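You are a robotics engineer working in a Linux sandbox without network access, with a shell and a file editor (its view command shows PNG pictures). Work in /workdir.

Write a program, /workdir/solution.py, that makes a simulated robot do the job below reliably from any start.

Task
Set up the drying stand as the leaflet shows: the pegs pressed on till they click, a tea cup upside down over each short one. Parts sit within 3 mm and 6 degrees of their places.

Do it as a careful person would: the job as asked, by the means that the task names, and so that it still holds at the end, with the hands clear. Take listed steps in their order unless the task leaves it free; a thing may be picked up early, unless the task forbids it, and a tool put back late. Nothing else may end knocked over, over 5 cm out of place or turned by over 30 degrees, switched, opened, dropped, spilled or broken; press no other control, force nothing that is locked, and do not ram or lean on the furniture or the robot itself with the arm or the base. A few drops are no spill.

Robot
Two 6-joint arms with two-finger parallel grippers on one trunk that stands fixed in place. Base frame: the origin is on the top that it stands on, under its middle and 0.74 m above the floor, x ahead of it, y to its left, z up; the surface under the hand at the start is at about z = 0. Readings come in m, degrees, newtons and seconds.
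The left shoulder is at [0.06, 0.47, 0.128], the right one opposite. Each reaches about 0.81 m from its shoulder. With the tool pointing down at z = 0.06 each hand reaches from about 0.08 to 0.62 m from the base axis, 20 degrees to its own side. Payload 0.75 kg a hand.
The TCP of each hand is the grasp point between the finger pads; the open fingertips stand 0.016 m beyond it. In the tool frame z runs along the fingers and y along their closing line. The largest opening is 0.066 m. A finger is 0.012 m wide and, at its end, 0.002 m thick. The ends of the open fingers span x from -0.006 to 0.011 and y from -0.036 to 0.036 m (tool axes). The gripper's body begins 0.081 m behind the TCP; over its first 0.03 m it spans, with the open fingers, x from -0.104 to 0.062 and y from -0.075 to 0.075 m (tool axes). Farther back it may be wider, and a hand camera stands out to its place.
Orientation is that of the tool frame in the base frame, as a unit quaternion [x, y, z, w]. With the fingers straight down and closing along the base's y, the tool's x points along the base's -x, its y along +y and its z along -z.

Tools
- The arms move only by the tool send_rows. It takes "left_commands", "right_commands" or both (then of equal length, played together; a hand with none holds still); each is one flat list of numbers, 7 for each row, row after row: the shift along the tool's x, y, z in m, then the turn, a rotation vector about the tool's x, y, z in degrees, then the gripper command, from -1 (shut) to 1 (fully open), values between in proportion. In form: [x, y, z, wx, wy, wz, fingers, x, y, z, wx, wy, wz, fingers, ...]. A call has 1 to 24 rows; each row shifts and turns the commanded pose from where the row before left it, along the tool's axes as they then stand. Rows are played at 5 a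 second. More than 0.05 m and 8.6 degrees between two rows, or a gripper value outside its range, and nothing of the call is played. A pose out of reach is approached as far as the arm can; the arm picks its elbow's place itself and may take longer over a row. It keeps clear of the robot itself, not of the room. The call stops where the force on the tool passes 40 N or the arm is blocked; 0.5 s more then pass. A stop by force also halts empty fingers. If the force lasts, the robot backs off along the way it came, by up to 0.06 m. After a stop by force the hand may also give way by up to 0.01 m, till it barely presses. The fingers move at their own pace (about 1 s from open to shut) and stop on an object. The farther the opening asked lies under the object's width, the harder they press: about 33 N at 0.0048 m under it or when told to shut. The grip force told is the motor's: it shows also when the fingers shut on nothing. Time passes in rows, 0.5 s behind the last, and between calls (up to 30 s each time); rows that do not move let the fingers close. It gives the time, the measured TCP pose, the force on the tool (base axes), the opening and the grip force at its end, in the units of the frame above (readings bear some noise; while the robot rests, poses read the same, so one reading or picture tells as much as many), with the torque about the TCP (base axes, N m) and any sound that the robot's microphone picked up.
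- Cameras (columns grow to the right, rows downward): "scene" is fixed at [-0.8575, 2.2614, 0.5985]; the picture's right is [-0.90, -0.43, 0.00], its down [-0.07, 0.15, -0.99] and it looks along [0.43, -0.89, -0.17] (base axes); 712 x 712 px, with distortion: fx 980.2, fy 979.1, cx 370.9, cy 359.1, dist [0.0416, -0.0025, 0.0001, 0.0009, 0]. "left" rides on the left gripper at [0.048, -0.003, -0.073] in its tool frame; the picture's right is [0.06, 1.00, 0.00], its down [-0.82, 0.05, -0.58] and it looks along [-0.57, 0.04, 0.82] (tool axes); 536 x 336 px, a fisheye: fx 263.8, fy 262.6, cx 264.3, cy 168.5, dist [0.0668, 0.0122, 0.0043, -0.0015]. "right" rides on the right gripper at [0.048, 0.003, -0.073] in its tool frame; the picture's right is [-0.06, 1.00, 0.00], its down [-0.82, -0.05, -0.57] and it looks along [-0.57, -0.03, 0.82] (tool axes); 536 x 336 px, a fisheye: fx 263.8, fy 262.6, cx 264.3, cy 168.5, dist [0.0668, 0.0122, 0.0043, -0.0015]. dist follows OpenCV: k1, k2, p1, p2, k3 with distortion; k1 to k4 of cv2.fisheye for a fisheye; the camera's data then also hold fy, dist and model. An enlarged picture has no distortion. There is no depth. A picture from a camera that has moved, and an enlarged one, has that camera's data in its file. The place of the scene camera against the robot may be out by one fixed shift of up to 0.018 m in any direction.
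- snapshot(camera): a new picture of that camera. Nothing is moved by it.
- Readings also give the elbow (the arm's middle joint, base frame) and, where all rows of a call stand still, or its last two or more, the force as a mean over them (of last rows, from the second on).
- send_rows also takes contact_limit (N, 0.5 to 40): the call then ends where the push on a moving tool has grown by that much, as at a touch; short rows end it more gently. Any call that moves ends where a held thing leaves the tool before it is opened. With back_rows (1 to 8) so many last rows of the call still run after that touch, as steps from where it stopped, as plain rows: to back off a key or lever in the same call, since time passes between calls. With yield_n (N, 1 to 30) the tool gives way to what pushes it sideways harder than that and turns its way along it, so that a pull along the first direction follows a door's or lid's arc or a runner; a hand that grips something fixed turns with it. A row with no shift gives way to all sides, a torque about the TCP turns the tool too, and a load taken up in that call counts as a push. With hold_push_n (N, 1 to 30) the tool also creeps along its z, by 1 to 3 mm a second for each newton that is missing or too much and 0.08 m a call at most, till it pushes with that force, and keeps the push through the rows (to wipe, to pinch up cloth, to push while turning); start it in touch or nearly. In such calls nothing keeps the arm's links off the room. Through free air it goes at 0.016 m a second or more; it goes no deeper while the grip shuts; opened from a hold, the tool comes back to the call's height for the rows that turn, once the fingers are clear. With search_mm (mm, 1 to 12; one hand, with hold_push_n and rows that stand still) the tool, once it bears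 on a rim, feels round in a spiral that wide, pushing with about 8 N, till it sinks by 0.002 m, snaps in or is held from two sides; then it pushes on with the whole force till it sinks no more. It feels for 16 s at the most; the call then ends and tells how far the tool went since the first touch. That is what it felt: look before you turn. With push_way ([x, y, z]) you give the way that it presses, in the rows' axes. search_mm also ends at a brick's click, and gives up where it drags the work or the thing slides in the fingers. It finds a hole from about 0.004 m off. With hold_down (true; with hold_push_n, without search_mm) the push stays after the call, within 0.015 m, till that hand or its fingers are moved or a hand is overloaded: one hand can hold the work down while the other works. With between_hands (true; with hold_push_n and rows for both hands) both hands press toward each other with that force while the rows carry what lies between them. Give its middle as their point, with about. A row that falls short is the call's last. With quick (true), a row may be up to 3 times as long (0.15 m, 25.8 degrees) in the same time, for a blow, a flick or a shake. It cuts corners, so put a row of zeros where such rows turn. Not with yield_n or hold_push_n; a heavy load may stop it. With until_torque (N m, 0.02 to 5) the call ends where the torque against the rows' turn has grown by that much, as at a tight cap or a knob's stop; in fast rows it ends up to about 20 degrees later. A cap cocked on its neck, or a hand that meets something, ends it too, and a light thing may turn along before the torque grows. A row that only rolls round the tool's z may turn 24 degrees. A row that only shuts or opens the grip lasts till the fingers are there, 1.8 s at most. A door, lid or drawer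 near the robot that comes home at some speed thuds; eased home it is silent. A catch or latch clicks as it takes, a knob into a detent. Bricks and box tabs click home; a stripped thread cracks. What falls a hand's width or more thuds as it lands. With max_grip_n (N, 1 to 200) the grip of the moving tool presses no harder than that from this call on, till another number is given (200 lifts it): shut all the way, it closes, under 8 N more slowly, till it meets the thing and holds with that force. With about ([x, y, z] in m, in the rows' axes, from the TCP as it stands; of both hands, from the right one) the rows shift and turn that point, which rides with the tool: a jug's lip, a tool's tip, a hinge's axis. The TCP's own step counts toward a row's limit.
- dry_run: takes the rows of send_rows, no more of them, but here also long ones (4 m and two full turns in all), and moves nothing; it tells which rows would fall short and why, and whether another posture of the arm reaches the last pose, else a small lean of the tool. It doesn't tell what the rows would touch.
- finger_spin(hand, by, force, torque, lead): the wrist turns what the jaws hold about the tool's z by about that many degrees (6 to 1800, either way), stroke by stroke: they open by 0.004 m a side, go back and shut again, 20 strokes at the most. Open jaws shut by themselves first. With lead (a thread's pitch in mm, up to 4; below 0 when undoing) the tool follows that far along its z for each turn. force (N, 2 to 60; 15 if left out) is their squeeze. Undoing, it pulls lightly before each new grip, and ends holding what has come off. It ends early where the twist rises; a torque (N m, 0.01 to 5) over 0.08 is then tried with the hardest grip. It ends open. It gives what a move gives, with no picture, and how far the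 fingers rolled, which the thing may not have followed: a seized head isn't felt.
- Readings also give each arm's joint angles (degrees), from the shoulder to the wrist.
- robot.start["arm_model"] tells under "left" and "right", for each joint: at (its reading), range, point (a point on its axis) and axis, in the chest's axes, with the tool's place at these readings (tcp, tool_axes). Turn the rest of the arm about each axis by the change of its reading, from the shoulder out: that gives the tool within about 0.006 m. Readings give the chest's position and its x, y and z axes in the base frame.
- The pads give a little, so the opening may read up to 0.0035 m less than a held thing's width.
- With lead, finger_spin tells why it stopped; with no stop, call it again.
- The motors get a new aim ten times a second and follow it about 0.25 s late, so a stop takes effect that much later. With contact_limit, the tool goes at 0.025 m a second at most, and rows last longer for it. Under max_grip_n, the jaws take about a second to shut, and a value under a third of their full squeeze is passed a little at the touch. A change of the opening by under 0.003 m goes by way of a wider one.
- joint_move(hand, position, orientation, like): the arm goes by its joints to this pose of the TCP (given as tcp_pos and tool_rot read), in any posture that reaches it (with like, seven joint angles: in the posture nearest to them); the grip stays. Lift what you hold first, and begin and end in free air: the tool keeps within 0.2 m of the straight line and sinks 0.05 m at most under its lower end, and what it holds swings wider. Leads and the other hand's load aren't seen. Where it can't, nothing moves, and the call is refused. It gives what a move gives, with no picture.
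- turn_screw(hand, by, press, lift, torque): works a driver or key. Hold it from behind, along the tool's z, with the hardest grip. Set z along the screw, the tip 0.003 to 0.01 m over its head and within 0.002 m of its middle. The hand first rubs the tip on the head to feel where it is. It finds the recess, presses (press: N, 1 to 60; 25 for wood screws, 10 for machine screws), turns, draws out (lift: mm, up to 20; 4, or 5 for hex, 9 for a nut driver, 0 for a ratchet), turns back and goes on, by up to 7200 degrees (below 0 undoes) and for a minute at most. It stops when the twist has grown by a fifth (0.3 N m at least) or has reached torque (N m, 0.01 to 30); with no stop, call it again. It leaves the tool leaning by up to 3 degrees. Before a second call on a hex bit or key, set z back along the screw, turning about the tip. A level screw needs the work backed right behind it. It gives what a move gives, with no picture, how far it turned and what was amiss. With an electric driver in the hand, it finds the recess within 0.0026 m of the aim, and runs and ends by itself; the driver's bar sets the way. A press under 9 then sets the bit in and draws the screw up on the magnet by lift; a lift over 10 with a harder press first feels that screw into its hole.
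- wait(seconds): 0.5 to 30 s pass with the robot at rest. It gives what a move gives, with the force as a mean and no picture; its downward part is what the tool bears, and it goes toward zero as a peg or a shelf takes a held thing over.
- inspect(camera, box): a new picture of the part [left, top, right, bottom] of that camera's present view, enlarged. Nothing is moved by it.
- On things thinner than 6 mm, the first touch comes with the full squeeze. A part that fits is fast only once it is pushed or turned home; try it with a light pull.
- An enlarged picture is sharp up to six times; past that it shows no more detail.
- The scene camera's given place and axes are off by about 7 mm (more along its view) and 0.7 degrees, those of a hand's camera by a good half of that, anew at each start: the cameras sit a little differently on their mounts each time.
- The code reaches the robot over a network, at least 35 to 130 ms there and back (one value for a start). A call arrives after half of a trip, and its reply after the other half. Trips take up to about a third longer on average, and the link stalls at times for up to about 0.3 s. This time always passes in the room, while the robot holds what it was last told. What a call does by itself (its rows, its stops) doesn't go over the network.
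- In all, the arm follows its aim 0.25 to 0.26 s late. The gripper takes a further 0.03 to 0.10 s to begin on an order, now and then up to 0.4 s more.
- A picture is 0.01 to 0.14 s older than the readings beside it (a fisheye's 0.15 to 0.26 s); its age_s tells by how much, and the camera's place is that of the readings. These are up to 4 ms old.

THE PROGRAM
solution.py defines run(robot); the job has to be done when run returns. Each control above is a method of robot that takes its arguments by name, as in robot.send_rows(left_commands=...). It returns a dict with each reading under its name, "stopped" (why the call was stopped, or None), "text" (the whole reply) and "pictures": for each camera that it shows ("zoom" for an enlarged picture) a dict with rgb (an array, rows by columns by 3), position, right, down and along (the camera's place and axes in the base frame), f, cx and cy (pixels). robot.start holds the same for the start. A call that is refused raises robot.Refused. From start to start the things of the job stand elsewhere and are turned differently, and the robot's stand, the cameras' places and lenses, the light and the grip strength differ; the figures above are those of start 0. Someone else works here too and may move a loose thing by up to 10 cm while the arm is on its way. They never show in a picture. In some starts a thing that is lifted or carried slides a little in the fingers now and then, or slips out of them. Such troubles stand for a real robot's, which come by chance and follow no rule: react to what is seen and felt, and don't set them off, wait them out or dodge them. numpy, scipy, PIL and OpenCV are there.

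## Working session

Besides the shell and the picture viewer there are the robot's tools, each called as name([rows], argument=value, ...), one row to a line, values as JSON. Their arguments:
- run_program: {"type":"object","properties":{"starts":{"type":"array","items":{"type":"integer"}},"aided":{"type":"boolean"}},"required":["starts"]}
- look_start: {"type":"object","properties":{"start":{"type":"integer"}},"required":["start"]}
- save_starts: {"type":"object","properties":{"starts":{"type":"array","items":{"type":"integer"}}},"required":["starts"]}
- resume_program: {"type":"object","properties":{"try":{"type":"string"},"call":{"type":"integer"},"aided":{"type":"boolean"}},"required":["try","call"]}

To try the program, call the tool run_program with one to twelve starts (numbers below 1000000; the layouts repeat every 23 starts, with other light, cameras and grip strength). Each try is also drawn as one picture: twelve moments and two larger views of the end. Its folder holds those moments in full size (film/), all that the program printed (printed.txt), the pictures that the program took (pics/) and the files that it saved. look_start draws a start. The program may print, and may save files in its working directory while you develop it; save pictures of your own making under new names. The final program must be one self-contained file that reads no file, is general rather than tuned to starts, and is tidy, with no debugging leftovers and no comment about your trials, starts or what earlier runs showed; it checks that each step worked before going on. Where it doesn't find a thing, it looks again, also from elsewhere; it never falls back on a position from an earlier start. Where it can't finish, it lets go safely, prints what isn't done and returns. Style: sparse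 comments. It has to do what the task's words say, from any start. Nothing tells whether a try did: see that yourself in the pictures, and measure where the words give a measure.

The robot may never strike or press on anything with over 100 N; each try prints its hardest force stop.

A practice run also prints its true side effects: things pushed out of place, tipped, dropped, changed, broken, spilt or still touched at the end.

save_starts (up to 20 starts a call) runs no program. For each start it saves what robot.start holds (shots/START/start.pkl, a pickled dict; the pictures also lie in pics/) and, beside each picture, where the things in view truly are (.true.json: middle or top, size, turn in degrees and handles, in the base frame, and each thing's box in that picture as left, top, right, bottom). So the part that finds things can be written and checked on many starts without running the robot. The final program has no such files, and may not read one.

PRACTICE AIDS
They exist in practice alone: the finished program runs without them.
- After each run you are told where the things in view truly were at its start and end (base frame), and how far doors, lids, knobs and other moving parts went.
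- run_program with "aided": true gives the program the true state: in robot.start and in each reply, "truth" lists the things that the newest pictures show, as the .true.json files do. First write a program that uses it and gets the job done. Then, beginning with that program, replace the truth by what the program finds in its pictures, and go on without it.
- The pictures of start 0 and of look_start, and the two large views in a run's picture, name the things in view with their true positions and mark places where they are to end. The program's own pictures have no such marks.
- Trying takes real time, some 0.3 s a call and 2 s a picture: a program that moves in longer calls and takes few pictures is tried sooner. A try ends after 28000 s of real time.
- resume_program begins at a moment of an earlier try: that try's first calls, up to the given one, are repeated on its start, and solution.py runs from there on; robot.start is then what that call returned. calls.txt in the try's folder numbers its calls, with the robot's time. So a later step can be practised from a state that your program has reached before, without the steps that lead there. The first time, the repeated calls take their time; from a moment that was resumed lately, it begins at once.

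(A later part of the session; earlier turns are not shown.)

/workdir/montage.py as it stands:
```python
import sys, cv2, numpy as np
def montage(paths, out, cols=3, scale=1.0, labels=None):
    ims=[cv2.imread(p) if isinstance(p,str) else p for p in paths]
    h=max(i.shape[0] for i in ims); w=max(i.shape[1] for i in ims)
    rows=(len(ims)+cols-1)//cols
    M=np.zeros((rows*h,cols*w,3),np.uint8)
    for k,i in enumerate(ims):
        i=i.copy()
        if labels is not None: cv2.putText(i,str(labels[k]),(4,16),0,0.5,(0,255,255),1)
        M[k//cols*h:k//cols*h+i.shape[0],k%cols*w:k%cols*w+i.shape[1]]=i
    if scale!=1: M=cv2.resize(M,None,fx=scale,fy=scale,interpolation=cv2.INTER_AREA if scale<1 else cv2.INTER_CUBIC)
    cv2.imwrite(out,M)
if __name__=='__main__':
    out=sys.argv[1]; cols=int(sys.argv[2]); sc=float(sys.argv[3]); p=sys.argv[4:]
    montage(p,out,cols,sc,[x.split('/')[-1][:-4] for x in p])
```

run_program(starts=[117,119,120,121,122,124,125,126,127,128,129,130])

```text
start 117: the program ran to its end; ended at 687 s after 366 calls; force stops 0; side effects: none; picture: runs/021_start117/film.png
truly, at the start (base frame, m): 
truly, at the end (base frame, m): stone slab middle [0.394, -0.114, 0.016], turned -87.0 degrees; small tea cup middle [0.436, 0.005, 0.05], turned -128.0 degrees; saucer hoop middle [0.346, -0.024, 0.058], turned 93.0 degrees; small tea cup middle [0.448, -0.227, 0.05], turned 96.0 degrees; saucer hoop middle [0.35, -0.097, 0.058], turned -87.0 degrees; small tea cup middle [0.443, -0.15, 0.05], turned 110.0 degrees; saucer hoop middle [0.345, 0.012, 0.058], turned -87.0 degrees; small tea cup middle [0.439, -0.072, 0.05], turned 143.0 degrees; saucer hoop middle [0.349, -0.061, 0.058], turned -87.0 degrees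; spoon holder middle [0.355, -0.162, 0.055], turned -88.0 degrees; teal divider middle [0.354, -0.163, 0.068], turned -178.0 degrees; tall flask peg middle [0.359, -0.238, 0.075], turned -62.0 degrees; clear housing middle [0.243, 0.395, 0.049], turned 90.0 degrees; swan neck spout middle [0.286, 0.31, 0.078], turned 0.0 degrees; small slotted block middle [0.227, 0.17, 0.01], turned -101.0 degrees
The drying stand is set up.

start 119: the program ran to its end; ended at 1195 s after 589 calls; force stops 0; side effects: none; picture: runs/021_start119/film.png
truly, at the start (base frame, m): 
truly, at the end (base frame, m): stone slab middle [0.352, -0.149, 0.016], turned -91.0 degrees; small tea cup middle [0.402, -0.032, 0.05], turned 174.0 degrees; saucer hoop middle [0.31, -0.056, 0.058], turned 89.0 degrees; small tea cup middle [0.398, -0.267, 0.05], turned 3.0 degrees; saucer hoop middle [0.31, -0.092, 0.058], turned -91.0 degrees; small tea cup middle [0.399, -0.11, 0.05], turned -137.0 degrees; saucer hoop middle [0.311, -0.02, 0.058], turned -91.0 degrees; small tea cup middle [0.398, -0.187, 0.05], turned 15.0 degrees; saucer hoop middle [0.31, -0.128, 0.058], turned -91.0 degrees; spoon holder middle [0.31, -0.194, 0.055], turned -91.0 degrees; teal divider middle [0.31, -0.194, 0.068], turned -1.0 degrees; tall flask peg middle [0.308, -0.27, 0.075], turned -31.0 degrees; clear housing middle [0.288, 0.395, 0.049], turned 90.0 degrees; clear housing middle [0.193, 0.395, 0.049], turned 90.0 degrees; swan neck spout middle [0.236, 0.31, 0.078], turned 0.0 degrees; filter leaflet middle [0.556, 0.64, 0.133], turned -90.0 degrees
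Looking again: the short peg is no longer where it was
Looking again: the fingers met something at the cup
Looking again: the right arm was stopped: stopped in row 6 (right hand): the arm was blocked; the commanded pose is now the measured one
Looking again: the fingers met something at the cup
Looking again: the right arm was stopped: stopped in row 6 (right hand): the arm was blocked; the commanded pose is now the measured one
The drying stand is set up.

start 120: the program ran to its end; ended at 813 s after 475 calls; force stops 0; side effects: none; picture: runs/021_start120/film.png
truly, at the start (base frame, m): 
truly, at the end (base frame, m): stone slab middle [0.349, -0.178, 0.016], turned -88.0 degrees; small tea cup middle [0.393, -0.06, 0.05], turned 24.0 degrees; saucer hoop middle [0.303, -0.051, 0.058], turned 91.0 degrees; small tea cup middle [0.4, -0.293, 0.05], turned -168.0 degrees; saucer hoop middle [0.304, -0.087, 0.058], turned -89.0 degrees; small tea cup middle [0.396, -0.137, 0.05], turned -61.0 degrees; saucer hoop middle [0.306, -0.158, 0.058], turned -89.0 degrees; small tea cup middle [0.399, -0.214, 0.05], turned 165.0 degrees; saucer hoop middle [0.305, -0.123, 0.058], turned -89.0 degrees; spoon holder middle [0.308, -0.225, 0.055], turned 92.0 degrees; teal divider middle [0.308, -0.225, 0.068], turned 2.0 degrees; tall flask peg middle [0.311, -0.301, 0.075], turned 52.0 degrees; clear housing middle [0.338, 0.345, 0.049], turned 90.0 degrees; clear housing middle [0.243, 0.345, 0.049], turned 90.0 degrees; flow knob middle [0.238, 0.435, 0.013], turned -90.0 degrees; yellow drain cap middle [0.238, 0.495, 0.011], turned -90.0 degrees
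The drying stand is set up.

start 121: the program ran to its end; ended at 757 s after 418 calls; force stops 0; side effects: none; picture: runs/021_start121/film.png
truly, at the start (base frame, m): 
truly, at the end (base frame, m): stone slab middle [0.377, -0.032, 0.016], turned -86.0 degrees; small tea cup middle [0.421, 0.009, 0.05], turned 134.0 degrees; saucer hoop middle [0.333, -0.015, 0.058], turned 94.0 degrees; small tea cup middle [0.417, 0.087, 0.05], turned -133.0 degrees; saucer hoop middle [0.331, 0.021, 0.058], turned 93.0 degrees; small tea cup middle [0.432, -0.145, 0.05], turned 153.0 degrees; saucer hoop middle [0.327, 0.093, 0.058], turned 93.0 degrees; small tea cup middle [0.426, -0.068, 0.05], turned 112.0 degrees; saucer hoop middle [0.329, 0.057, 0.058], turned -86.0 degrees; spoon holder middle [0.338, -0.081, 0.055], turned 94.0 degrees; teal divider middle [0.337, -0.082, 0.068], turned 4.0 degrees; tall flask peg middle [0.342, -0.157, 0.075], turned -173.0 degrees; clear housing middle [0.338, 0.445, 0.049], turned 90.0 degrees; clear housing middle [0.243, 0.445, 0.049], turned 90.0 degrees; swan neck spout middle [0.286, 0.36, 0.078], turned 0.0 degrees; clear housing middle [0.433, 0.445, 0.049], turned 90.0 degrees
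The drying stand is set up.

start 122: the program ran to its end; ended at 696 s after 389 calls; force stops 0; side effects: none; picture: runs/021_start122/film.png
truly, at the start (base frame, m): stone slab middle [0.401, -0.179, 0.016], turned -88.0 degrees; small tea cup middle [0.339, -0.389, 0.03], turned 76.0 degrees; saucer hoop middle [0.345, 0.144, 0.038], turned -125.0 degrees; small tea cup middle [0.326, -0.494, 0.03], turned 76.0 degrees; saucer hoop middle [0.347, 0.075, 0.038], turned -86.0 degrees; small tea cup middle [0.448, -0.415, 0.03], turned 82.0 degrees; saucer hoop middle [0.554, 0.14, 0.038], turned -65.0 degrees; small tea cup middle [0.464, -0.509, 0.03], turned 107.0 degrees; saucer hoop middle [0.451, 0.06, 0.038], turned -103.0 degrees; spoon holder middle [0.214, -0.484, 0.035], turned -95.0 degrees; teal divider middle [0.256, 0.031, 0.05], turned -61.0 degrees; short peg middle [0.276, 0.181, 0.024], turned 6.0 degrees; short peg middle [0.207, -0.37, 0.024], turned 160.0 degrees; short peg middle [0.24, -0.267, 0.024], turned -120.0 degrees; short peg middle [0.25, -0.132, 0.024], turned 26.0 degrees; tall flask peg middle [0.126, 0.023, 0.055], turned -5.0 degrees
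truly, at the end (base frame, m): stone slab middle [0.401, -0.179, 0.016], turned -88.0 degrees; small tea cup middle [0.447, -0.139, 0.05], turned -138.0 degrees; saucer hoop middle [0.357, -0.124, 0.058], turned 91.0 degrees; small tea cup middle [0.445, -0.06, 0.05], turned 28.0 degrees; saucer hoop middle [0.358, -0.16, 0.058], turned -88.0 degrees; small tea cup middle [0.449, -0.216, 0.05], turned 117.0 degrees; saucer hoop middle [0.356, -0.088, 0.058], turned -88.0 degrees; small tea cup middle [0.451, -0.294, 0.05], turned 151.0 degrees; saucer hoop middle [0.354, -0.052, 0.058], turned -88.0 degrees; spoon holder middle [0.36, -0.225, 0.055], turned -88.0 degrees; teal divider middle [0.36, -0.225, 0.068], turned 2.0 degrees; tall flask peg middle [0.363, -0.302, 0.075], turned 106.0 degrees; clear housing middle [0.243, 0.345, 0.049], turned 90.0 degrees; flow knob middle [0.238, 0.435, 0.013], turned -90.0 degrees; yellow drain cap middle [0.238, 0.495, 0.011], turned -90.0 degrees; clear housing middle [0.433, 0.345, 0.049], turned 90.0 degrees
The drying stand is set up.

start 124: the program ran to its end; ended at 878 s after 443 calls; force stops 0; side effects: none; picture: runs/021_start124/film.png
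truly, at the start (base frame, m): stone slab middle [0.372, -0.108, 0.016], turned -89.0 degrees; small tea cup middle [0.347, -0.32, 0.03], turned 91.0 degrees; saucer hoop middle [0.265, 0.182, 0.038], turned -54.0 degrees; small tea cup middle [0.337, -0.413, 0.03], turned 81.0 degrees; saucer hoop middle [0.331, 0.083, 0.038], turned -99.0 degrees; small tea cup middle [0.549, -0.303, 0.03], turned 126.0 degrees; saucer hoop middle [0.439, 0.267, 0.038], turned -94.0 degrees; small tea cup middle [0.462, -0.351, 0.03], turned 108.0 degrees; saucer hoop middle [0.449, 0.212, 0.038], turned -91.0 degrees; spoon holder middle [0.524, -0.517, 0.035], turned -115.0 degrees; teal divider middle [0.189, 0.07, 0.05], turned -124.0 degrees; short peg middle [0.433, 0.143, 0.024], turned -103.0 degrees; short peg middle [0.155, -0.261, 0.024], turned -63.0 degrees; short peg middle [0.173, -0.344, 0.024], turned -147.0 degrees; tall flask peg middle [0.23, -0.507, 0.055], turned -110.0 degrees; clear housing middle [0.433, 0.445, 0.049], turned 90.0 degrees
truly, at the end (base frame, m): stone slab middle [0.372, -0.108, 0.016], turned -89.0 degrees; small tea cup middle [0.421, -0.224, 0.05], turned -102.0 degrees; saucer hoop middle [0.329, -0.089, 0.058], turned -89.0 degrees; small tea cup middle [0.421, -0.146, 0.05], turned -86.0 degrees; saucer hoop middle [0.329, -0.053, 0.058], turned -89.0 degrees; small tea cup middle [0.419, -0.068, 0.05], turned -175.0 degrees; saucer hoop middle [0.327, 0.019, 0.058], turned -89.0 degrees; small tea cup middle [0.418, 0.009, 0.05], turned -69.0 degrees; saucer hoop middle [0.328, -0.017, 0.058], turned -89.0 degrees; spoon holder middle [0.33, -0.155, 0.055], turned -89.0 degrees; teal divider middle [0.33, -0.156, 0.068],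 turned 1.0 degrees; tall flask peg middle [0.332, -0.231, 0.075], turned 73.0 degrees; clear housing middle [0.338, 0.445, 0.049], turned 90.0 degrees; clear housing middle [0.243, 0.445, 0.049], turned 90.0 degrees; swan neck spout middle [0.286, 0.36, 0.078], turned 0.0 degrees; clear housing middle [0.433, 0.445, 0.049], turned 90.0 degrees
Looking again: the short peg is no longer where it was
The drying stand is set up.

start 125: the program ran to its end; ended at 729 s after 376 calls; force stops 0; side effects: none; picture: runs/021_start125/film.png
truly, at the start (base frame, m): 
truly, at the end (base frame, m): stone slab middle [0.386, -0.122, 0.016], turned -94.0 degrees; small tea cup middle [0.426, -0.241, 0.05], turned 131.0 degrees; saucer hoop middle [0.348, -0.064, 0.058], turned -94.0 degrees; small tea cup middle [0.441, -0.008, 0.05], turned -77.0 degrees; saucer hoop middle [0.345, -0.099, 0.058], turned -94.0 degrees; small tea cup middle [0.436, -0.085, 0.05], turned 146.0 degrees; saucer hoop middle [0.35, -0.028, 0.058], turned 86.0 degrees; small tea cup middle [0.432, -0.164, 0.05], turned 57.0 degrees; saucer hoop middle [0.352, 0.008, 0.058], turned -94.0 degrees; spoon holder middle [0.341, -0.165, 0.055], turned -94.0 degrees; teal divider middle [0.341, -0.165, 0.068], turned -4.0 degrees; tall flask peg middle [0.336, -0.241, 0.075], turned 35.0 degrees; clear housing middle [0.338, 0.345, 0.049], turned 90.0 degrees; clear housing middle [0.243, 0.345, 0.049], turned 90.0 degrees; flow knob middle [0.238, 0.435, 0.013], turned -90.0 degrees; yellow drain cap middle [0.238, 0.495, 0.011], turned -90.0 degrees
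The drying stand is set up.

start 126: the program ran to its end; ended at 1141 s after 600 calls; force stops 0; side effects: none; picture: runs/021_start126/film.png
truly, at the start (base frame, m): 
truly, at the end (base frame, m): stone slab middle [0.394, -0.206, 0.016], turned -87.0 degrees; small tea cup middle [0.436, -0.086, 0.05], turned 90.0 degrees; saucer hoop middle [0.349, -0.153, 0.058], turned 93.0 degrees; small tea cup middle [0.449, -0.32, 0.05], turned 132.0 degrees; saucer hoop middle [0.351, -0.189, 0.058], turned 93.0 degrees; small tea cup middle [0.44, -0.164, 0.05], turned -122.0 degrees; saucer hoop middle [0.345, -0.081, 0.058], turned 94.0 degrees; small tea cup middle [0.445, -0.243, 0.05], turned -30.0 degrees; saucer hoop middle [0.347, -0.117, 0.058], turned -87.0 degrees; spoon holder middle [0.355, -0.254, 0.055], turned 93.0 degrees; teal divider middle [0.355, -0.255, 0.068], turned 3.0 degrees; tall flask peg middle [0.36, -0.33, 0.075], turned 27.0 degrees; clear housing middle [0.338, 0.345, 0.049], turned 90.0 degrees; flow knob middle [0.238, 0.435, 0.013], turned -90.0 degrees; yellow drain cap middle [0.238, 0.495, 0.011], turned -90.0 degrees; clear housing middle [0.433, 0.345, 0.049], turned 90.0 degrees
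Looking again: the short peg is no longer where it was
Looking again: the cup slipped as it was lifted
Looking again: the right arm was stopped: stopped in row 1 (right hand): the held thing left the tool; the commanded pose is now the measured one
The drying stand is set up.

start 127: the program ran to its end; ended at 976 s after 527 calls; force stops 0; side effects: none; picture: runs/021_start127/film.png
truly, at the start (base frame, m): stone slab middle [0.363, -0.082, 0.016], turned -91.0 degrees; small tea cup middle [0.31, -0.322, 0.03], turned 104.0 degrees; saucer hoop middle [0.26, 0.212, 0.038], turned -123.0 degrees; small tea cup middle [0.303, -0.423, 0.03], turned 70.0 degrees; saucer hoop middle [0.354, 0.219, 0.038], turned -111.0 degrees; small tea cup middle [0.425, -0.301, 0.03], turned 99.0 degrees; saucer hoop middle [0.584, 0.212, 0.038], turned -128.0 degrees; small tea cup middle [0.391, -0.429, 0.03], turned 70.0 degrees; saucer hoop middle [0.495, 0.174, 0.038], turned -90.0 degrees; spoon holder middle [0.17, -0.294, 0.035], turned 107.0 degrees; teal divider middle [0.179, 0.125, 0.05], turned -56.0 degrees; short peg middle [0.283, 0.299, 0.024], turned 112.0 degrees; short peg middle [0.446, 0.12, 0.024], turned -13.0 degrees; short peg middle [0.109, -0.045, 0.024], turned 157.0 degrees; short peg middle [0.184, -0.001, 0.024], turned 155.0 degrees; tall flask peg middle [0.117, -0.161, 0.055], turned 165.0 degrees
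truly, at the end (base frame, m): stone slab middle [0.363, -0.082, 0.016], turned -91.0 degrees; small tea cup middle [0.409, -0.122, 0.05], turned 137.0 degrees; saucer hoop middle [0.323, 0.011, 0.058], turned 88.0 degrees; small tea cup middle [0.407, -0.199, 0.05], turned -135.0 degrees; saucer hoop middle [0.322, -0.025, 0.058], turned 89.0 degrees; small tea cup middle [0.411, -0.042, 0.05], turned 158.0 degrees; saucer hoop middle [0.324, 0.047, 0.058], turned -91.0 degrees; small tea cup middle [0.414, 0.034, 0.05], turned -114.0 degrees; saucer hoop middle [0.321, -0.06, 0.058], turned -91.0 degrees; spoon holder middle [0.319, -0.127, 0.055], turned 88.0 degrees; teal divider middle [0.319, -0.127, 0.068], turned -2.0 degrees; tall flask peg middle [0.318, -0.203, 0.075], turned 105.0 degrees; clear housing middle [0.338, 0.445, 0.049], turned 90.0 degrees; clear housing middle [0.243, 0.445, 0.049], turned 90.0 degrees; swan neck spout middle [0.286, 0.36, 0.078], turned 0.0 degrees
Looking again: the short peg is not between the fingers
The drying stand is set up.

start 128: the program ran to its end; ended at 854 s after 435 calls; force stops 0; side effects: none; picture: runs/021_start128/film.png
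truly, at the start (base frame, m): 
truly, at the end (base frame, m): stone slab middle [0.379, -0.2, 0.016], turned -89.0 degrees; small tea cup middle [0.424, -0.158, 0.05], turned -22.0 degrees; saucer hoop middle [0.335, -0.109, 0.058], turned 92.0 degrees; small tea cup middle [0.429, -0.315, 0.05], turned 165.0 degrees; saucer hoop middle [0.337, -0.181, 0.058], turned -88.0 degrees; small tea cup middle [0.424, -0.083, 0.05], turned -150.0 degrees; saucer hoop middle [0.334, -0.072, 0.058], turned 91.0 degrees; small tea cup middle [0.427, -0.238, 0.05], turned 165.0 degrees; saucer hoop middle [0.336, -0.145, 0.058], turned 91.0 degrees; spoon holder middle [0.338, -0.247, 0.055], turned -88.0 degrees; teal divider middle [0.337, -0.247, 0.068], turned 2.0 degrees; tall flask peg middle [0.34, -0.323, 0.075], turned 19.0 degrees; clear housing middle [0.338, 0.345, 0.049], turned 90.0 degrees; clear housing middle [0.243, 0.345, 0.049], turned 90.0 degrees; flow knob middle [0.238, 0.435, 0.013], turned -90.0 degrees; yellow drain cap middle [0.238, 0.495, 0.011], turned -90.0 degrees
Looking again: the right arm was stopped: stopped in row 8 (right hand): the held thing left the tool; the commanded pose is now the measured one
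The drying stand is set up.

start 129: the program ran to its end; ended at 721 s after 395 calls; force stops 0; side effects: none; picture: runs/021_start129/film.png
truly, at the start (base frame, m): 
truly, at the end (base frame, m): stone slab middle [0.353, -0.236, 0.016], turned -100.0 degrees; small tea cup middle [0.38, -0.359, 0.05], turned -57.0 degrees; saucer hoop middle [0.315, -0.21, 0.058], turned -100.0 degrees; small tea cup middle [0.419, -0.129, 0.05], turned 40.0 degrees; saucer hoop middle [0.328, -0.139, 0.058], turned -100.0 degrees; small tea cup middle [0.394, -0.282, 0.05], turned -105.0 degrees; saucer hoop middle [0.334, -0.103, 0.058], turned -100.0 degrees; small tea cup middle [0.407, -0.206, 0.05], turned -99.0 degrees; saucer hoop middle [0.322, -0.175, 0.058], turned 80.0 degrees; spoon holder middle [0.303, -0.275, 0.055], turned 80.0 degrees; teal divider middle [0.303, -0.275, 0.068], turned -10.0 degrees; tall flask peg middle [0.291, -0.349, 0.076], turned 75.0 degrees; yellow drain cap middle [0.238, 0.445, 0.011], turned -90.0 degrees; clear housing middle [0.338, 0.295, 0.049], turned 90.0 degrees; clear housing middle [0.243, 0.295, 0.049], turned 90.0 degrees; flow knob middle [0.238, 0.385, 0.013], turned -90.0 degrees
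The drying stand is set up.

start 130: the program ran to its end; ended at 768 s after 421 calls; force stops 0; side effects: none; picture: runs/021_start130/film.png
truly, at the start (base frame, m): 
truly, at the end (base frame, m): stone slab middle [0.363, -0.066, 0.016], turned -87.0 degrees; small tea cup middle [0.405, 0.053, 0.05], turned -130.0 degrees; saucer hoop middle [0.32, -0.048, 0.058], turned 93.0 degrees; small tea cup middle [0.417, -0.18, 0.05], turned 114.0 degrees; saucer hoop middle [0.316, 0.024, 0.058], turned 93.0 degrees; small tea cup middle [0.409, -0.023, 0.05], turned 143.0 degrees; saucer hoop middle [0.315, 0.06, 0.058], turned 93.0 degrees; small tea cup middle [0.412, -0.102, 0.05], turned 102.0 degrees; saucer hoop middle [0.318, -0.012, 0.058], turned -87.0 degrees; spoon holder middle [0.324, -0.114, 0.055], turned -87.0 degrees; teal divider middle [0.324, -0.115, 0.068], turned 3.0 degrees; tall flask peg middle [0.327, -0.19, 0.075], turned -49.0 degrees; clear housing middle [0.338, 0.445, 0.049], turned 90.0 degrees; clear housing middle [0.243, 0.445, 0.049], turned 90.0 degrees; swan neck spout middle [0.286, 0.36, 0.078], turned 0.0 degrees; clear housing middle [0.433, 0.445, 0.049], turned 90.0 degrees
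The drying stand is set up.
```

```bash
cd /workdir; cat chk.py; python chk.py 021 <<'EOF'
117 394 -114 -87 436 5 448 -227 443 -150 439 -72
119 352 -149 -91 402 -32 398 -267 399 -110 398 -187
120 349 -178 -88 393 -60 400 -293 396 -137 399 -214
121 377 -32 -86 421 9 417 87 432 -145 426 -68
122 401 -179 -88 447 -139 445 -60 449 -216 451 -294
124 372 -108 -89 421 -224 421 -146 419 -68 418 9
125 386 -122 -94 426 -241 441 -8 436 -85 432 -164
126 394 -206 -87 436 -86 449 -320 440 -164 445 -243
127 363 -82 -91 409 -122 407 -199 411 -42 414 34
128 379 -200 -89 424 -158 429 -315 424 -83 427 -238
129 353 -236 -100 380 -359 419 -129 394 -282 407 -206
130 363 -66 -87 405 53 417 -180 409 -23 412 -102
EOF
ls runs/021_start119 runs/021_start119/pics | head -40; grep -n -i -E "block|stop" runs/021_start119/calls.txt | head
```

```text
"""stdin lines: start slabx slaby yaw cupx cupy x4 (mm)"""
import sys,pickle,os,numpy as np
E=[]
for l in sys.stdin:
    v=l.split()
    if not v: continue
    d='runs/%s_start%s'%(sys.argv[1],v[0]); v=np.array(v[1:],float); yaw=np.radians(v[2]+90)
    if os.path.exists(d+'/state.pkl'):
        R=pickle.load(open(d+'/state.pkl','rb'))['slab'][1]; own=np.arctan2(R[1,0],R[0,0]); yaw=np.clip(own,yaw-0.0087,yaw+0.0087)
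    c,s=np.cos(yaw),np.sin(yaw); P=(v[3:].reshape(-1,2)-v[:2])@np.array([[c,-s],[s,c]]); P=P[np.argsort(-P[:,1])]
    e=P-[(48,117-78*i) for i in range(4)]; E+=list(e); print(d,np.hypot(*e.T).round(1))
E=np.array(E); print('mean',E.mean(0).round(2),'std',E.std(0).round(2),'max',np.hypot(*E.T).max().round(1))
runs/021_start117 [0.4 1.  1.1 1.3]
runs/021_start119 [0.9 1.9 2.3 0.2]
runs/021_start120 [0.6 0.5 1.5 1.1]
runs/021_start121 [1.1 1.7 1.7 1.1]
runs/021_start122 [0.4 0.9 1.4 2.1]
runs/021_start124 [0.8 0.4 0.4 1. ]
runs/021_start125 [1.2 1.6 0.9 1.1]
runs/021_start126 [0.7 0.6 1.2 1. ]
runs/021_start127 [1.  2.  1.3 2.1]
runs/021_start128 [1.3 3.2 0.7 1.1]
runs/021_start129 [1.6 0.1 0.9 0.6]
runs/021_start130 [0.4 1.5 1.1 0.3]
mean [-0.42  0.35] std [0.84 0.75] max 3.2
runs/021_start119:
calls.txt
film
film.png
pics
printed.txt
solution.py

runs/021_start119/pics:
000_left.json
000_left.png
000_right.json
000_right.png
000_scene.json
000_scene.png
009_right.json
009_right.png
012_right.json
012_right.png
016_right.json
016_right.png
018_right.json
018_right.png
021_right.json
021_right.png
024_right.json
024_right.png
026_right.json
026_right.png
029_right.json
029_right.png
031_right.json
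031_right.png
034_right.json
034_right.png
036_right.json
036_right.png
039_right.json
039_right.png
042_right.json
```

View /workdir/runs/021_start119/film.png

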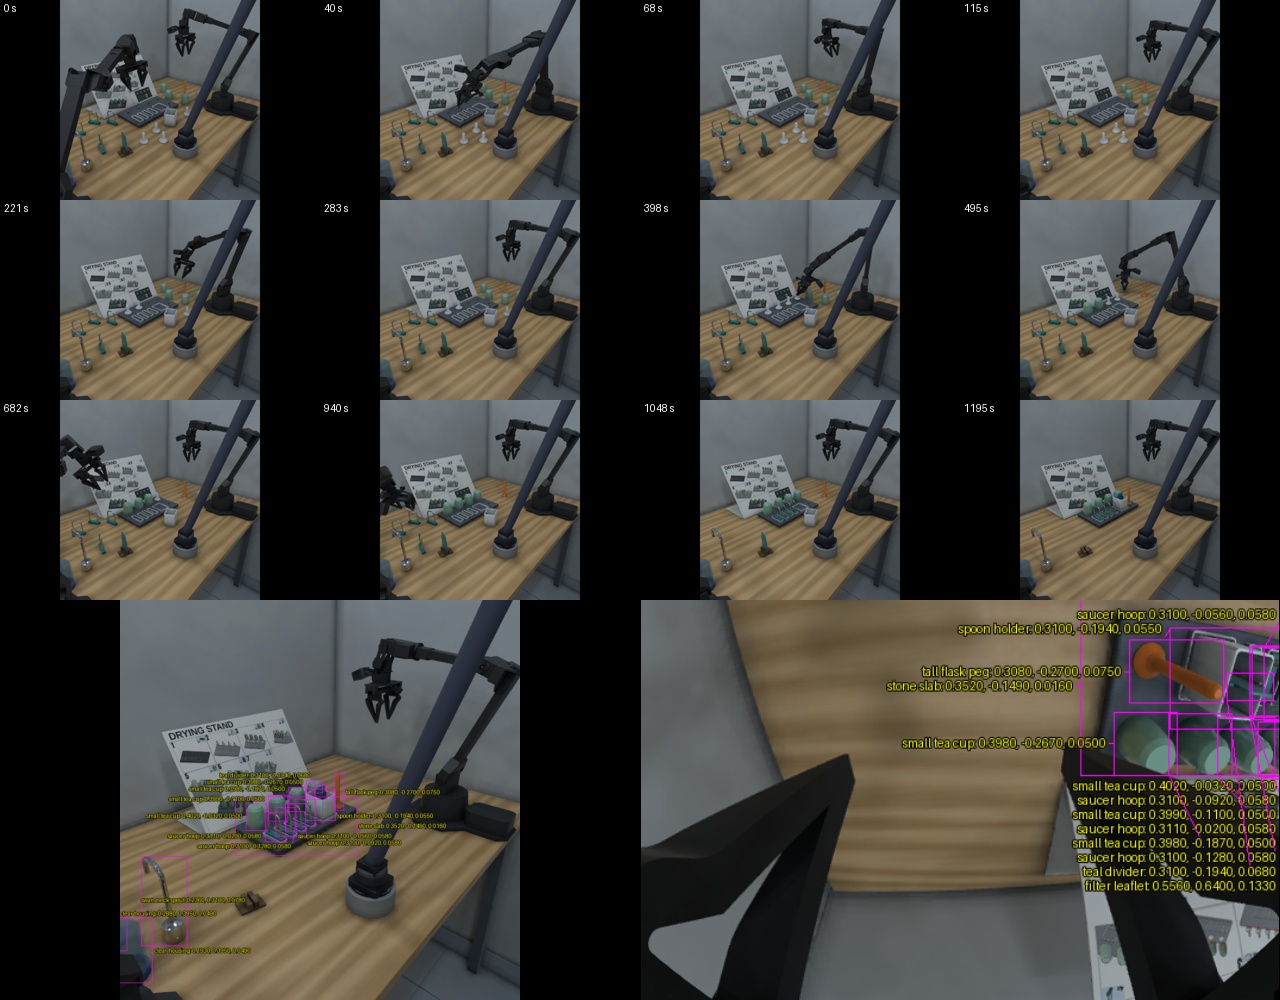

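```bash
cd /workdir; head -c 1500 runs/021_start119/calls.txt; echo; wc runs/021_start119/calls.txt; cat runs/021_start119/printed.txt; ls runs/021_start119/film; ls runs/021_start119/pics | grep png | tr '\n' ' '
```

```text
1 0.8 s joint_move
2 6.2 s send_rows
3 7.2 s send_rows
4 8.0 s joint_move
5 13.5 s send_rows
6 14.7 s send_rows
7 14.8 s snapshot
8 18.8 s send_rows
9 18.9 s snapshot
10 24.3 s send_rows
11 25.3 s send_rows
12 25.4 s snapshot
13 29.0 s send_rows
14 29.1 s snapshot
15 34.2 s send_rows
16 34.3 s snapshot
17 39.5 s send_rows
18 39.6 s snapshot
19 43.2 s send_rows
20 43.3 s snapshot
21 47.6 s send_rows
22 47.7 s snapshot
23 50.5 s send_rows
24 50.6 s snapshot
25 54.6 s send_rows
26 54.7 s snapshot
27 58.3 s send_rows
28 58.4 s snapshot
29 62.5 s send_rows
30 62.5 s snapshot
31 67.6 s send_rows
32 67.7 s snapshot
33 72.1 s send_rows
34 72.2 s snapshot
35 77.2 s send_rows
36 80.8 s send_rows
37 80.9 s snapshot
38 83.5 s send_rows
39 83.6 s snapshot
40 87.7 s send_rows
41 87.8 s snapshot
42 91.1 s send_rows
43 91.2 s snapshot
44 95.4 s send_rows
45 95.5 s snapshot
46 98.7 s send_rows
47 98.8 s snapshot
48 102.8 s send_rows
49 102.9 s snapshot
50 107.0 s send_rows
51 107.0 s snapshot
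52 111.9 s send_rows
53 112.0 s snapshot
54 115.2 s send_rows
55 115.3 s snapshot
56 120.3 s send_rows
57 155.7 s send_rows
58 158.5 s send_rows
59 158.6 s snapshot
60 160.2 s send_rows
61 161.4 s send_rows
62 162.8 s send_rows
63 166.3 s send_rows
64 166.4 s snapshot
65 168.0 s send_rows
66 169.2 s send_rows
67 170.4 s send_rows
68 171.2 s send_rows
69 172.4 s send_rows
70 174.6 s send_rows
71 174.7 s snapshot
72 182.6 s send_rows
73 184.4 s send_rows
74 184.4 s snapshot
75 186.2 s send_rows
76 187.4 s 
  589  2356 12756 runs/021_start119/calls.txt
Looking again: the short peg is no longer where it was
Looking again: the fingers met something at the cup
Looking again: the right arm was stopped: stopped in row 6 (right hand): the arm was blocked; the commanded pose is now the measured one
Looking again: the fingers met something at the cup
Looking again: the right arm was stopped: stopped in row 6 (right hand): the arm was blocked; the commanded pose is now the measured one
The drying stand is set up.
00_0s.png
01_40s.png
02_68s.png
03_115s.png
04_221s.png
05_283s.png
06_398s.png
07_495s.png
08_682s.png
09_940s.png
10_1048s.png
11_1195s.png
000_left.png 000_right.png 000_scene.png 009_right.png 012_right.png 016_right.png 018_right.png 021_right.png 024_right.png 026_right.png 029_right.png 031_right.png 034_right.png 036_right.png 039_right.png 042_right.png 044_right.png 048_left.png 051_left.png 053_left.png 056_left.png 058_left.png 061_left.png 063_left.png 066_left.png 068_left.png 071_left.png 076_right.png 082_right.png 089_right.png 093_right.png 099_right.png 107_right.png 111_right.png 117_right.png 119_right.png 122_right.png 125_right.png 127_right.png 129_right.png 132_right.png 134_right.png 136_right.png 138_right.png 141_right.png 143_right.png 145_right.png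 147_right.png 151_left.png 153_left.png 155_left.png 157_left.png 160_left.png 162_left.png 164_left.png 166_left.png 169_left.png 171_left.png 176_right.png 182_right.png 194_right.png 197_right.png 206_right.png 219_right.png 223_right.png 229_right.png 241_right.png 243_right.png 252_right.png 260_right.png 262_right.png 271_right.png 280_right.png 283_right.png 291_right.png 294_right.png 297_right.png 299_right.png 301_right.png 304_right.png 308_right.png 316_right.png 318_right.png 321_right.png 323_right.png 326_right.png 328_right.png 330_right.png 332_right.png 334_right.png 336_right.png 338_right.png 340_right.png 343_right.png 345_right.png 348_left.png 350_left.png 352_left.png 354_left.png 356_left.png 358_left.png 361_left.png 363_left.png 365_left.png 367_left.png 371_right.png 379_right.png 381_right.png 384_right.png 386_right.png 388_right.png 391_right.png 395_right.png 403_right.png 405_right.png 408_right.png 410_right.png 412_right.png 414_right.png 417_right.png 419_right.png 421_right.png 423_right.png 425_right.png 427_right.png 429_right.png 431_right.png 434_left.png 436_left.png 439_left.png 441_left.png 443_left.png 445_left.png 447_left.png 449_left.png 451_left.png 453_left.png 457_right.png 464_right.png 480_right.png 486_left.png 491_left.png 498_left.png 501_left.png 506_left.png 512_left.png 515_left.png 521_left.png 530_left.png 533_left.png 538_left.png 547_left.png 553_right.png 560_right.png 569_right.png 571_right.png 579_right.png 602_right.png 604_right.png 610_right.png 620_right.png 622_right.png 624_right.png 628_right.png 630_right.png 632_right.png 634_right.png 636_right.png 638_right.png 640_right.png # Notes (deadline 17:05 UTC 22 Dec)
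```

```bash
cd /workdir; cat dev/trace.py; cat dev/log.py; cat load.py | head -60
```

```text
import pickle as _pk
def show(d): return np.round(np.asarray(d)*([1e3]*3+[1/DEG]*3),1)
def _wrap(owner,name,before=None,after=None):
    f=getattr(owner,name) if owner else globals()[name]
    def g(*a,**k):
        if before: before(*a,**k)
        r=f(*a,**k)
        if after: after(r,*a,**k)
        return r
    if owner: setattr(owner,name,g)
    else: globals()[name]=g
_G={'goal':None,'tag':'','job':None,'n':0}
def _goal(tag):
    def b(arm,held,goal,*a,**k): _G['goal']=(held,goal); _G['tag']=tag; _step(arm)
    return b
def _nogoal(*a,**k): _G['goal']=None
def _step(arm):
    if _G['goal']:
        held,goal=_G['goal']; jac=arm.jacobian((arm.tool*held).p); lag=(sum(sag_and_play(arm.q))+arm.trim)[1]
        print('  ',_G['tag'],show((arm.tool*held).minus(goal)),'%.1f N'%((arm.aim[1]-arm.q[1]-lag)/(-jac[2,1]/STIFFNESS[1])),arm.reply.get('heard') or '')
def _sent(r,arm,*a,**k):
    _step(arm)
    if arm.reply.get('heard') and not _G['goal']: print(' HEARD',arm.reply['heard'],arm.reply['time_s'])
_wrap(Arm,'align',_goal('align'),_nogoal); _wrap(Arm,'lower',_goal('lower'),_nogoal); _wrap(Arm,'send',None,_sent)
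_wrap(Arm,'sync',_nogoal)
_wrap(Arm,'fingers',None,lambda r,arm,gap: print(' fingers %.3f -> %.4f'%(gap,arm.opening)))
_wrap(Job,'travel',None,lambda r,job,arm,goal,*a: print('  travel',arm.hand,show(arm.tool.minus(goal)),arm.reply['time_s']))
def _fit(r,views,pieces,material,prior,info,*a):
    if len(views)==1:
        v=views[0]
        with open('rec.pkl','ab') as f: _pk.dump((material,pieces,(prior.p,prior.R),(r[0].p,r[0].R),r[2],v.hand,v.q,v.opening),f)
        _G.setdefault('fits',[]).append(tuple(r[2][0].tolist()))
def _m0(e): _G['fits']=[]; _G['held']=e.held
def _m1(r,e):
    m=Pose(UP*e.grip.height); print(' inhand',show((e.held*m).minus(_G['held']*m)),str(_G['fits']).replace(', ','/').replace(')/(',' '),e.arm.opening)
_wrap(Errand,'measure',_m0,_m1)
_wrap(None,'fit_part',None,_fit)
_wrap(Table,'refit',None,lambda r,tb,views,t: print(' refit',t.kind.name,t.place,len(views),show(r[0].minus(t.pose)),'%.2f %d'%r[1:]))
_wrap(None,'plan',None,lambda r,*a: print(' PLAN',r[0].kind.name,r[1].arm.hand,'cost %.1f lean %.0f turn %.0f'%(r[1].cost,r[1].lean/DEG,r[1].grip.turn/DEG),np.round(r[0].pose.p,3),'tilt %.0f'%(r[0].pose.tilt/DEG),'->',r[2],np.round(r[1].target.p,3),'%.0f'%(r[1].target.tilt/DEG),r[1].arm.reply['time_s']))
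_wrap(Errand,'enter',None,lambda r,e,seat: print(' entered' if r else 'MISSED '+e.kind.name,show((e.arm.tool*e.held).minus(seat)),e.arm.heard))
def _tracked(r,view,camera,*a):
    if _G.get('sm'): print(' slab marks',r[2],'of',(view.visible(view.lens(camera.inv()(RIMS)),4)&(np.linalg.norm(RIMS-camera.p,axis=1)<0.35)).sum(),show(r[0].minus(camera)))
_wrap(None,'track_slab',None,_tracked)
_wrap(Table,'sight_slab',lambda *a:_G.update(sm=1),lambda r,*a:(_G.update(sm=0),print('  slab error',np.round(r[0][:2]*1e3,1),r[1])))
_wrap(Job,'__init__',lambda job,r:_G.update(job=job))
def _state(*a):
    job=_G['job']; tb=job.table
    if tb.slab is None: return
    s=dict(gains=job.gains,slab=(tb.slab.p,tb.slab.R),room=tb.room,foreign=tb.foreign,stand=tb.stand,things=[(t.kind.name,t.pose.p,t.pose.R,t.place) for t in tb.things],time=max(a.reply['time_s'] for a in job.arms),**{a.hand:a.kinematics.errors for a in job.arms})
    _pk.dump(s,open('state.pkl','wb'))
    with open('states.pkl','ab') as f: _pk.dump(s,f)
_wrap(Table,'update',_state,lambda r,tb,*a:(_state(),print(' SURVEY',[(t.kind.name[:5],t.place,*np.round(t.pose.p[:2],3).tolist()) for t in tb.things])))
_wrap(Job,'inspect',_state)
_wrap(Errand,'give_up',lambda e:(_nogoal(),_state(),print(' GIVE UP',e.arm.reply['time_s'],np.round(e.arm.tool.p,3),e.arm.opening,e.arm.reply['text'][:300].replace('\n',' '))))
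_wrap(None,'examine',None,lambda r,views,kind,rests,place: r[0]>0.3 and kind is CUP and print(' examine %.2f'%r[0],np.round(r[1](kind.core),3),'tilt %.0f'%(r[1].tilt/DEG)))


import pickle as _pickle, time as _time
class Recorder:
    def __init__(s, robot):
        s._r=robot; s.start=robot.start; s.Refused=robot.Refused; s._f=open('log.pkl','wb'); s._put('start',{},robot.start)
    def _put(s,name,kw,reply):
        _pickle.dump((name,kw,reply),s._f); s._f.flush()
    def __getattr__(s,name):
        def call(**kw):
            try: r=getattr(s._r,name)(**kw)
            except s.Refused as e:
                s._put(name,kw,str(e)); print('REFUSED',name,e); raise
            s._put(name,kw,r); return r
        return call
_run=run
def run(robot):
    import sys, contextlib, traceback
    t=_time.time()
    with open('trace.txt','w',buffering=1) as f, contextlib.redirect_stdout(f):
        try: _run(Recorder(robot))
        except BaseException: traceback.print_exc(file=f); raise
    print(''.join(l for l in open('trace.txt') if not l.startswith(' '))[-700:].strip())
    import resource; print('real %.0f s, cpu %.0f s, %d MB'%(_time.time()-t,_time.process_time(),resource.getrusage(0).ru_maxrss/1000))
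import glob, pickle, os, sys, time, json
for _f in sorted(glob.glob('/workdir/src/*.py')): exec(compile(open(_f).read(),_f,'exec'))
from montage import montage
np.set_printoptions(precision=3,suppress=True,linewidth=170)
SH={'left':np.array([0.06,0.47,0.128]),'right':np.array([0.06,-0.47,0.128])}
def bgr(v): return np.clip(v.rgb[...,::-1],0,255).astype(np.uint8).copy()
def dots(im,uv,col=(0,0,255),r=0.8):
    for u in uv:
        if np.all(np.abs(u)<5000): cv2.circle(im,tuple(np.round(u*16).astype(int)),int(r*16),col,-1,cv2.LINE_AA,4)
    return im
MO={'left':Pose([0.04769,-0.00333,-0.07374],rot(np.radians([-28.039,-26.5,83.698]))),'right':Pose([0.04785,0.00287,-0.07302],rot(np.radians([-26.84,-28.573,90.281])))}
def readlog(path):
    out=[]
    with open(path if path.endswith('.pkl') else path+'/log.pkl','rb') as f:
        while True:
            try: out.append(pickle.load(f))
            except (EOFError,pickle.UnpicklingError): return out
class Stub:
    def __init__(s,start): s.start=start
def survey_dir(st): return sorted(glob.glob(f'/workdir/runs/00[89]_start{st}')+glob.glob(f'/workdir/runs/010_start{st}'))[0]
def load_survey(st,cal=True):
    L=readlog(survey_dir(st)); arms={h:Arm(Stub(L[0][2]),h) for h in HANDS}; K={h:arms[h].kinematics for h in HANDS}
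    pics=[(kw['camera'],r['pictures'][kw['camera']]) for n,kw,r in L if n=='snapshot']
    gains={h:white_balance([p for g,p in pics if g==h]) for h in HANDS}
    slab=None
    if cal:
        c=pickle.load(open(f'/workdir/tmp/cal{st}.pkl','rb')); slab=Pose(*c['slab'])
        for h in HANDS: K[h].set(c[h])
    views=[HandView(p,gains[h],h,K[h],K[h].joints_of(p),0.066) for h,p in pics]
    return arms,K,views,gains,slab,L
def load_found(st):
    KN={k.name:k for k in KINDS}
    return [(KN[n],Pose(p,R)) for n,p,R in pickle.load(open(f'/workdir/tmp/found{st}.pkl','rb'))]
def crop(v,im,p,half=0.07,size=200):
    u=v.project(p[None])[0]; r=half*v.focal[0]/norm(v.pose.p-p); s=size/2/r
    return cv2.warpAffine(im,np.array([[s,0,size/2-s*u[0]],[0,s,size/2-s*u[1]]]),(size,size),flags=cv2.INTER_CUBIC)
def reading(r,h): return Pose(r[h+'_tcp_pos'],Rotation.from_quat(r[h+'_tool_rot']).as_matrix())
def moves_of(L):
    cmd={}; q={h:joints_for(SH[h],reading(L[0][2],h)) for h in HANDS}; out=[]
    for i,(n,kw,r) in enumerate(L):
        if isinstance(r,str): continue
        if n=='joint_move':
            h=kw['hand']; cmd[h]=Pose(kw['position'],Rotation.from_quat(kw['orientation']).as_matrix()); q[h]=joints_for(SH[h],reading(r,h))
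        if n=='send_rows':
            h='left' if 'left_commands' in kw else 'right'; A=[joints_for(SH[h],cmd[h])]
            for row in np.reshape(kw[h+'_commands'],(-1,7)):
                cmd[h]=cmd[h]*Pose(row[:3],rot(row[3:6]*DEG)); A.append(joints_for(SH[h],cmd[h]))
            q1=joints_for(SH[h],reading(r,h))
            out.append(dict(i=i,h=h,A=np.array(A),q0=q[h],q1=q1,stop=r['stopped'],r=r)); q[h]=q1
            if r['stopped']: cmd[h]=reading(r,h)
    return out
def levers(q):
    t,P,_=chain(np.zeros(3),np.r_[0,q[1:]]); return P[2][0],P[3][0]-P[2][0],t.p[0]-P[3][0]
KN={k.name:k for k in KINDS}
def load_run(d):
    """records with their views"""
    st=int(d.split('start')[-1]); L=readlog(d); arms={h:Arm(Stub(L[0][2]),h) for h in HANDS}
    if os.path.exists(d+'/state.pkl'): c=pickle.load(open(d+'/state.pkl','rb')); gains=c['gains']
    else: c=pickle.load(open(f'/workdir/tmp/cal{st}.pkl','rb')); gains=pickle.load(open(f'/workdir/tmp/gains{st}.pkl','rb'))
    for h in HANDS: arms[h].kinematics.set(c[h])
```

```bash
cd /workdir; cat montage.py | head -30; awk 'NR>=195 && NR<=410 {printf "%s:%s:%s ", $1,$2,substr($4,1,2)}' runs/021_start119/calls.txt; python - <<'EOF'
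import cv2,numpy as np,json
d='runs/021_start119/pics/'
ims=[]
for n in [241,243,252,260,262,271,280,283,291,294,297,299,301,304,308,316,371,379,381,384,386,388,391,395,403,457,464,480]:
    im=cv2.imread(d+'%03d_right.png'%n); j=json.load(open(d+'%03d_right.json'%n))
    im=cv2.resize(np.clip(im*1.5,0,255).astype('u1'),(357,224)); cv2.putText(im,'%d %s'%(n,np.round(j['position'],2)),(4,14),0,0.45,(0,255,255),1); ims.append(im)
cv2.imwrite('tmp/m119.png',np.vstack([np.hstack(ims[i:i+4]) for i in range(0,28,4)]))
EOF
```

```text
import sys, cv2, numpy as np
def montage(paths, out, cols=3, scale=1.0, labels=None):
    ims=[cv2.imread(p) if isinstance(p,str) else p for p in paths]
    h=max(i.shape[0] for i in ims); w=max(i.shape[1] for i in ims)
    rows=(len(ims)+cols-1)//cols
    M=np.zeros((rows*h,cols*w,3),np.uint8)
    for k,i in enumerate(ims):
        i=i.copy()
        if labels is not None: cv2.putText(i,str(labels[k]),(4,16),0,0.5,(0,255,255),1)
        M[k//cols*h:k//cols*h+i.shape[0],k%cols*w:k%cols*w+i.shape[1]]=i
    if scale!=1: M=cv2.resize(M,None,fx=scale,fy=scale,interpolation=cv2.INTER_AREA if scale<1 else cv2.INTER_CUBIC)
    cv2.imwrite(out,M)
if __name__=='__main__':
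    out=sys.argv[1]; cols=int(sys.argv[2]); sc=float(sys.argv[3]); p=sys.argv[4:]
    montage(p,out,cols,sc,[x.split('/')[-1][:-4] for x in p])
195:431.0:se 196:431.1:sn 197:433.9:se 198:434.9:se 199:435.9:se 200:436.9:se 201:437.9:se 202:438.9:se 203:439.8:se 204:440.6:se 205:441.6:se 206:443.8:se 207:443.9:sn 208:455.7:se 209:455.8:sn 210:457.7:se 211:458.7:se 212:459.7:se 213:461.4:se 214:462.9:se 215:468.3:se 216:472.1:se 217:472.2:sn 218:474.8:se 219:475.8:se 220:477.0:se 221:478.2:se 222:479.0:se 223:480.4:se 224:482.6:se 225:482.7:sn 226:492.6:se 227:492.7:sn 228:494.6:se 229:495.6:se 230:497.3:se 231:498.7:se 232:504.5:se 233:509.9:se 234:511.4:se 235:511.5:sn 236:514.4:se 237:515.4:se 238:516.6:se 239:517.8:se 240:518.8:se 241:519.8:se 242:522.0:se 243:522.0:sn 244:529.7:se 245:533.3:se 246:533.4:sn 247:534.9:se 248:535.9:se 249:536.9:se 250:537.7:se 251:539.1:se 252:544.6:se 253:547.0:se 254:547.0:sn 255:550.9:se 256:551.0:sn 257:556.4:se 258:557.4:se 259:557.5:sn 260:561.4:se 261:561.5:sn 262:562.7:se 263:562.8:sn 264:563.7:se 265:568.9:se 266:569.0:sn 267:574.3:se 268:575.1:se 269:578.3:se 270:578.4:sn 271:580.4:se 272:581.1:se 273:582.9:se 274:583.7:jo 275:589.5:se 276:593.5:se 277:593.6:sn 278:597.7:se 279:597.8:sn 280:603.2:se 281:604.2:se 282:604.3:sn 283:608.0:se 284:608.1:sn 285:613.1:se 286:613.2:sn 287:618.4:se 288:618.6:sn 289:622.2:se 290:622.3:sn 291:626.5:se 292:626.6:sn 293:629.5:se 294:629.6:sn 295:633.8:se 296:633.9:sn 297:637.5:se 298:637.6:sn 299:641.6:se 300:641.7:sn 301:646.8:se 302:646.9:sn 303:651.3:se 304:651.4:sn 305:656.1:se 306:659.8:se 307:659.9:sn 308:662.5:se 309:662.6:sn 310:666.6:se 311:666.7:sn 312:669.9:se 313:670.0:sn 314:674.2:se 315:674.3:sn 316:677.6:se 317:677.6:sn 318:681.7:se 319:681.8:sn 320:685.8:se 321:685.9:sn 322:690.8:se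 323:690.9:sn 324:694.1:se 325:694.2:sn 326:699.1:se 327:711.6:se 328:712.4:se 329:712.5:sn 330:714.0:se 331:715.0:se 332:716.0:se 333:716.8:se 334:718.2:se 335:723.6:se 336:723.7:sn 337:727.7:se 338:727.8:sn 339:733.3:se 340:734.3:se 341:734.4:sn 342:738.2:se 343:738.3:sn 344:739.6:se 345:739.7:sn 346:740.5:se 347:745.7:se 348:745.8:sn 349:751.2:se 350:752.0:se 351:755.7:se 352:755.8:sn 353:758.0:se 354:758.9:se 355:760.6:se 356:761.4:jo 357:767.1:se 358:771.5:se 359:771.6:sn 360:775.6:se 361:776.0:sn 362:781.4:se 363:782.4:se 364:782.5:sn 365:786.1:se 366:786.2:sn 367:791.3:se 368:791.4:sn 369:796.6:se 370:796.7:sn 371:800.4:se 372:800.5:sn 373:804.7:se 374:804.8:sn 375:807.6:se 376:807.7:sn 377:812.0:se 378:812.0:sn 379:815.7:se 380:815.8:sn 381:819.8:se 382:819.9:sn 383:825.0:se 384:825.1:sn 385:829.5:se 386:829.6:sn 387:834.4:se 388:838.0:se 389:838.1:sn 390:840.7:se 391:840.8:sn 392:844.9:se 393:845.0:sn 394:848.2:se 395:848.3:sn 396:852.5:se 397:852.6:sn 398:855.9:se 399:856.0:sn 400:860.0:se 401:860.1:sn 402:864.1:se 403:864.2:sn 404:868.9:se 405:869.1:sn 406:872.3:se 407:872.4:sn 408:877.2:se 409:891.1:se 410:891.2:sn 
```

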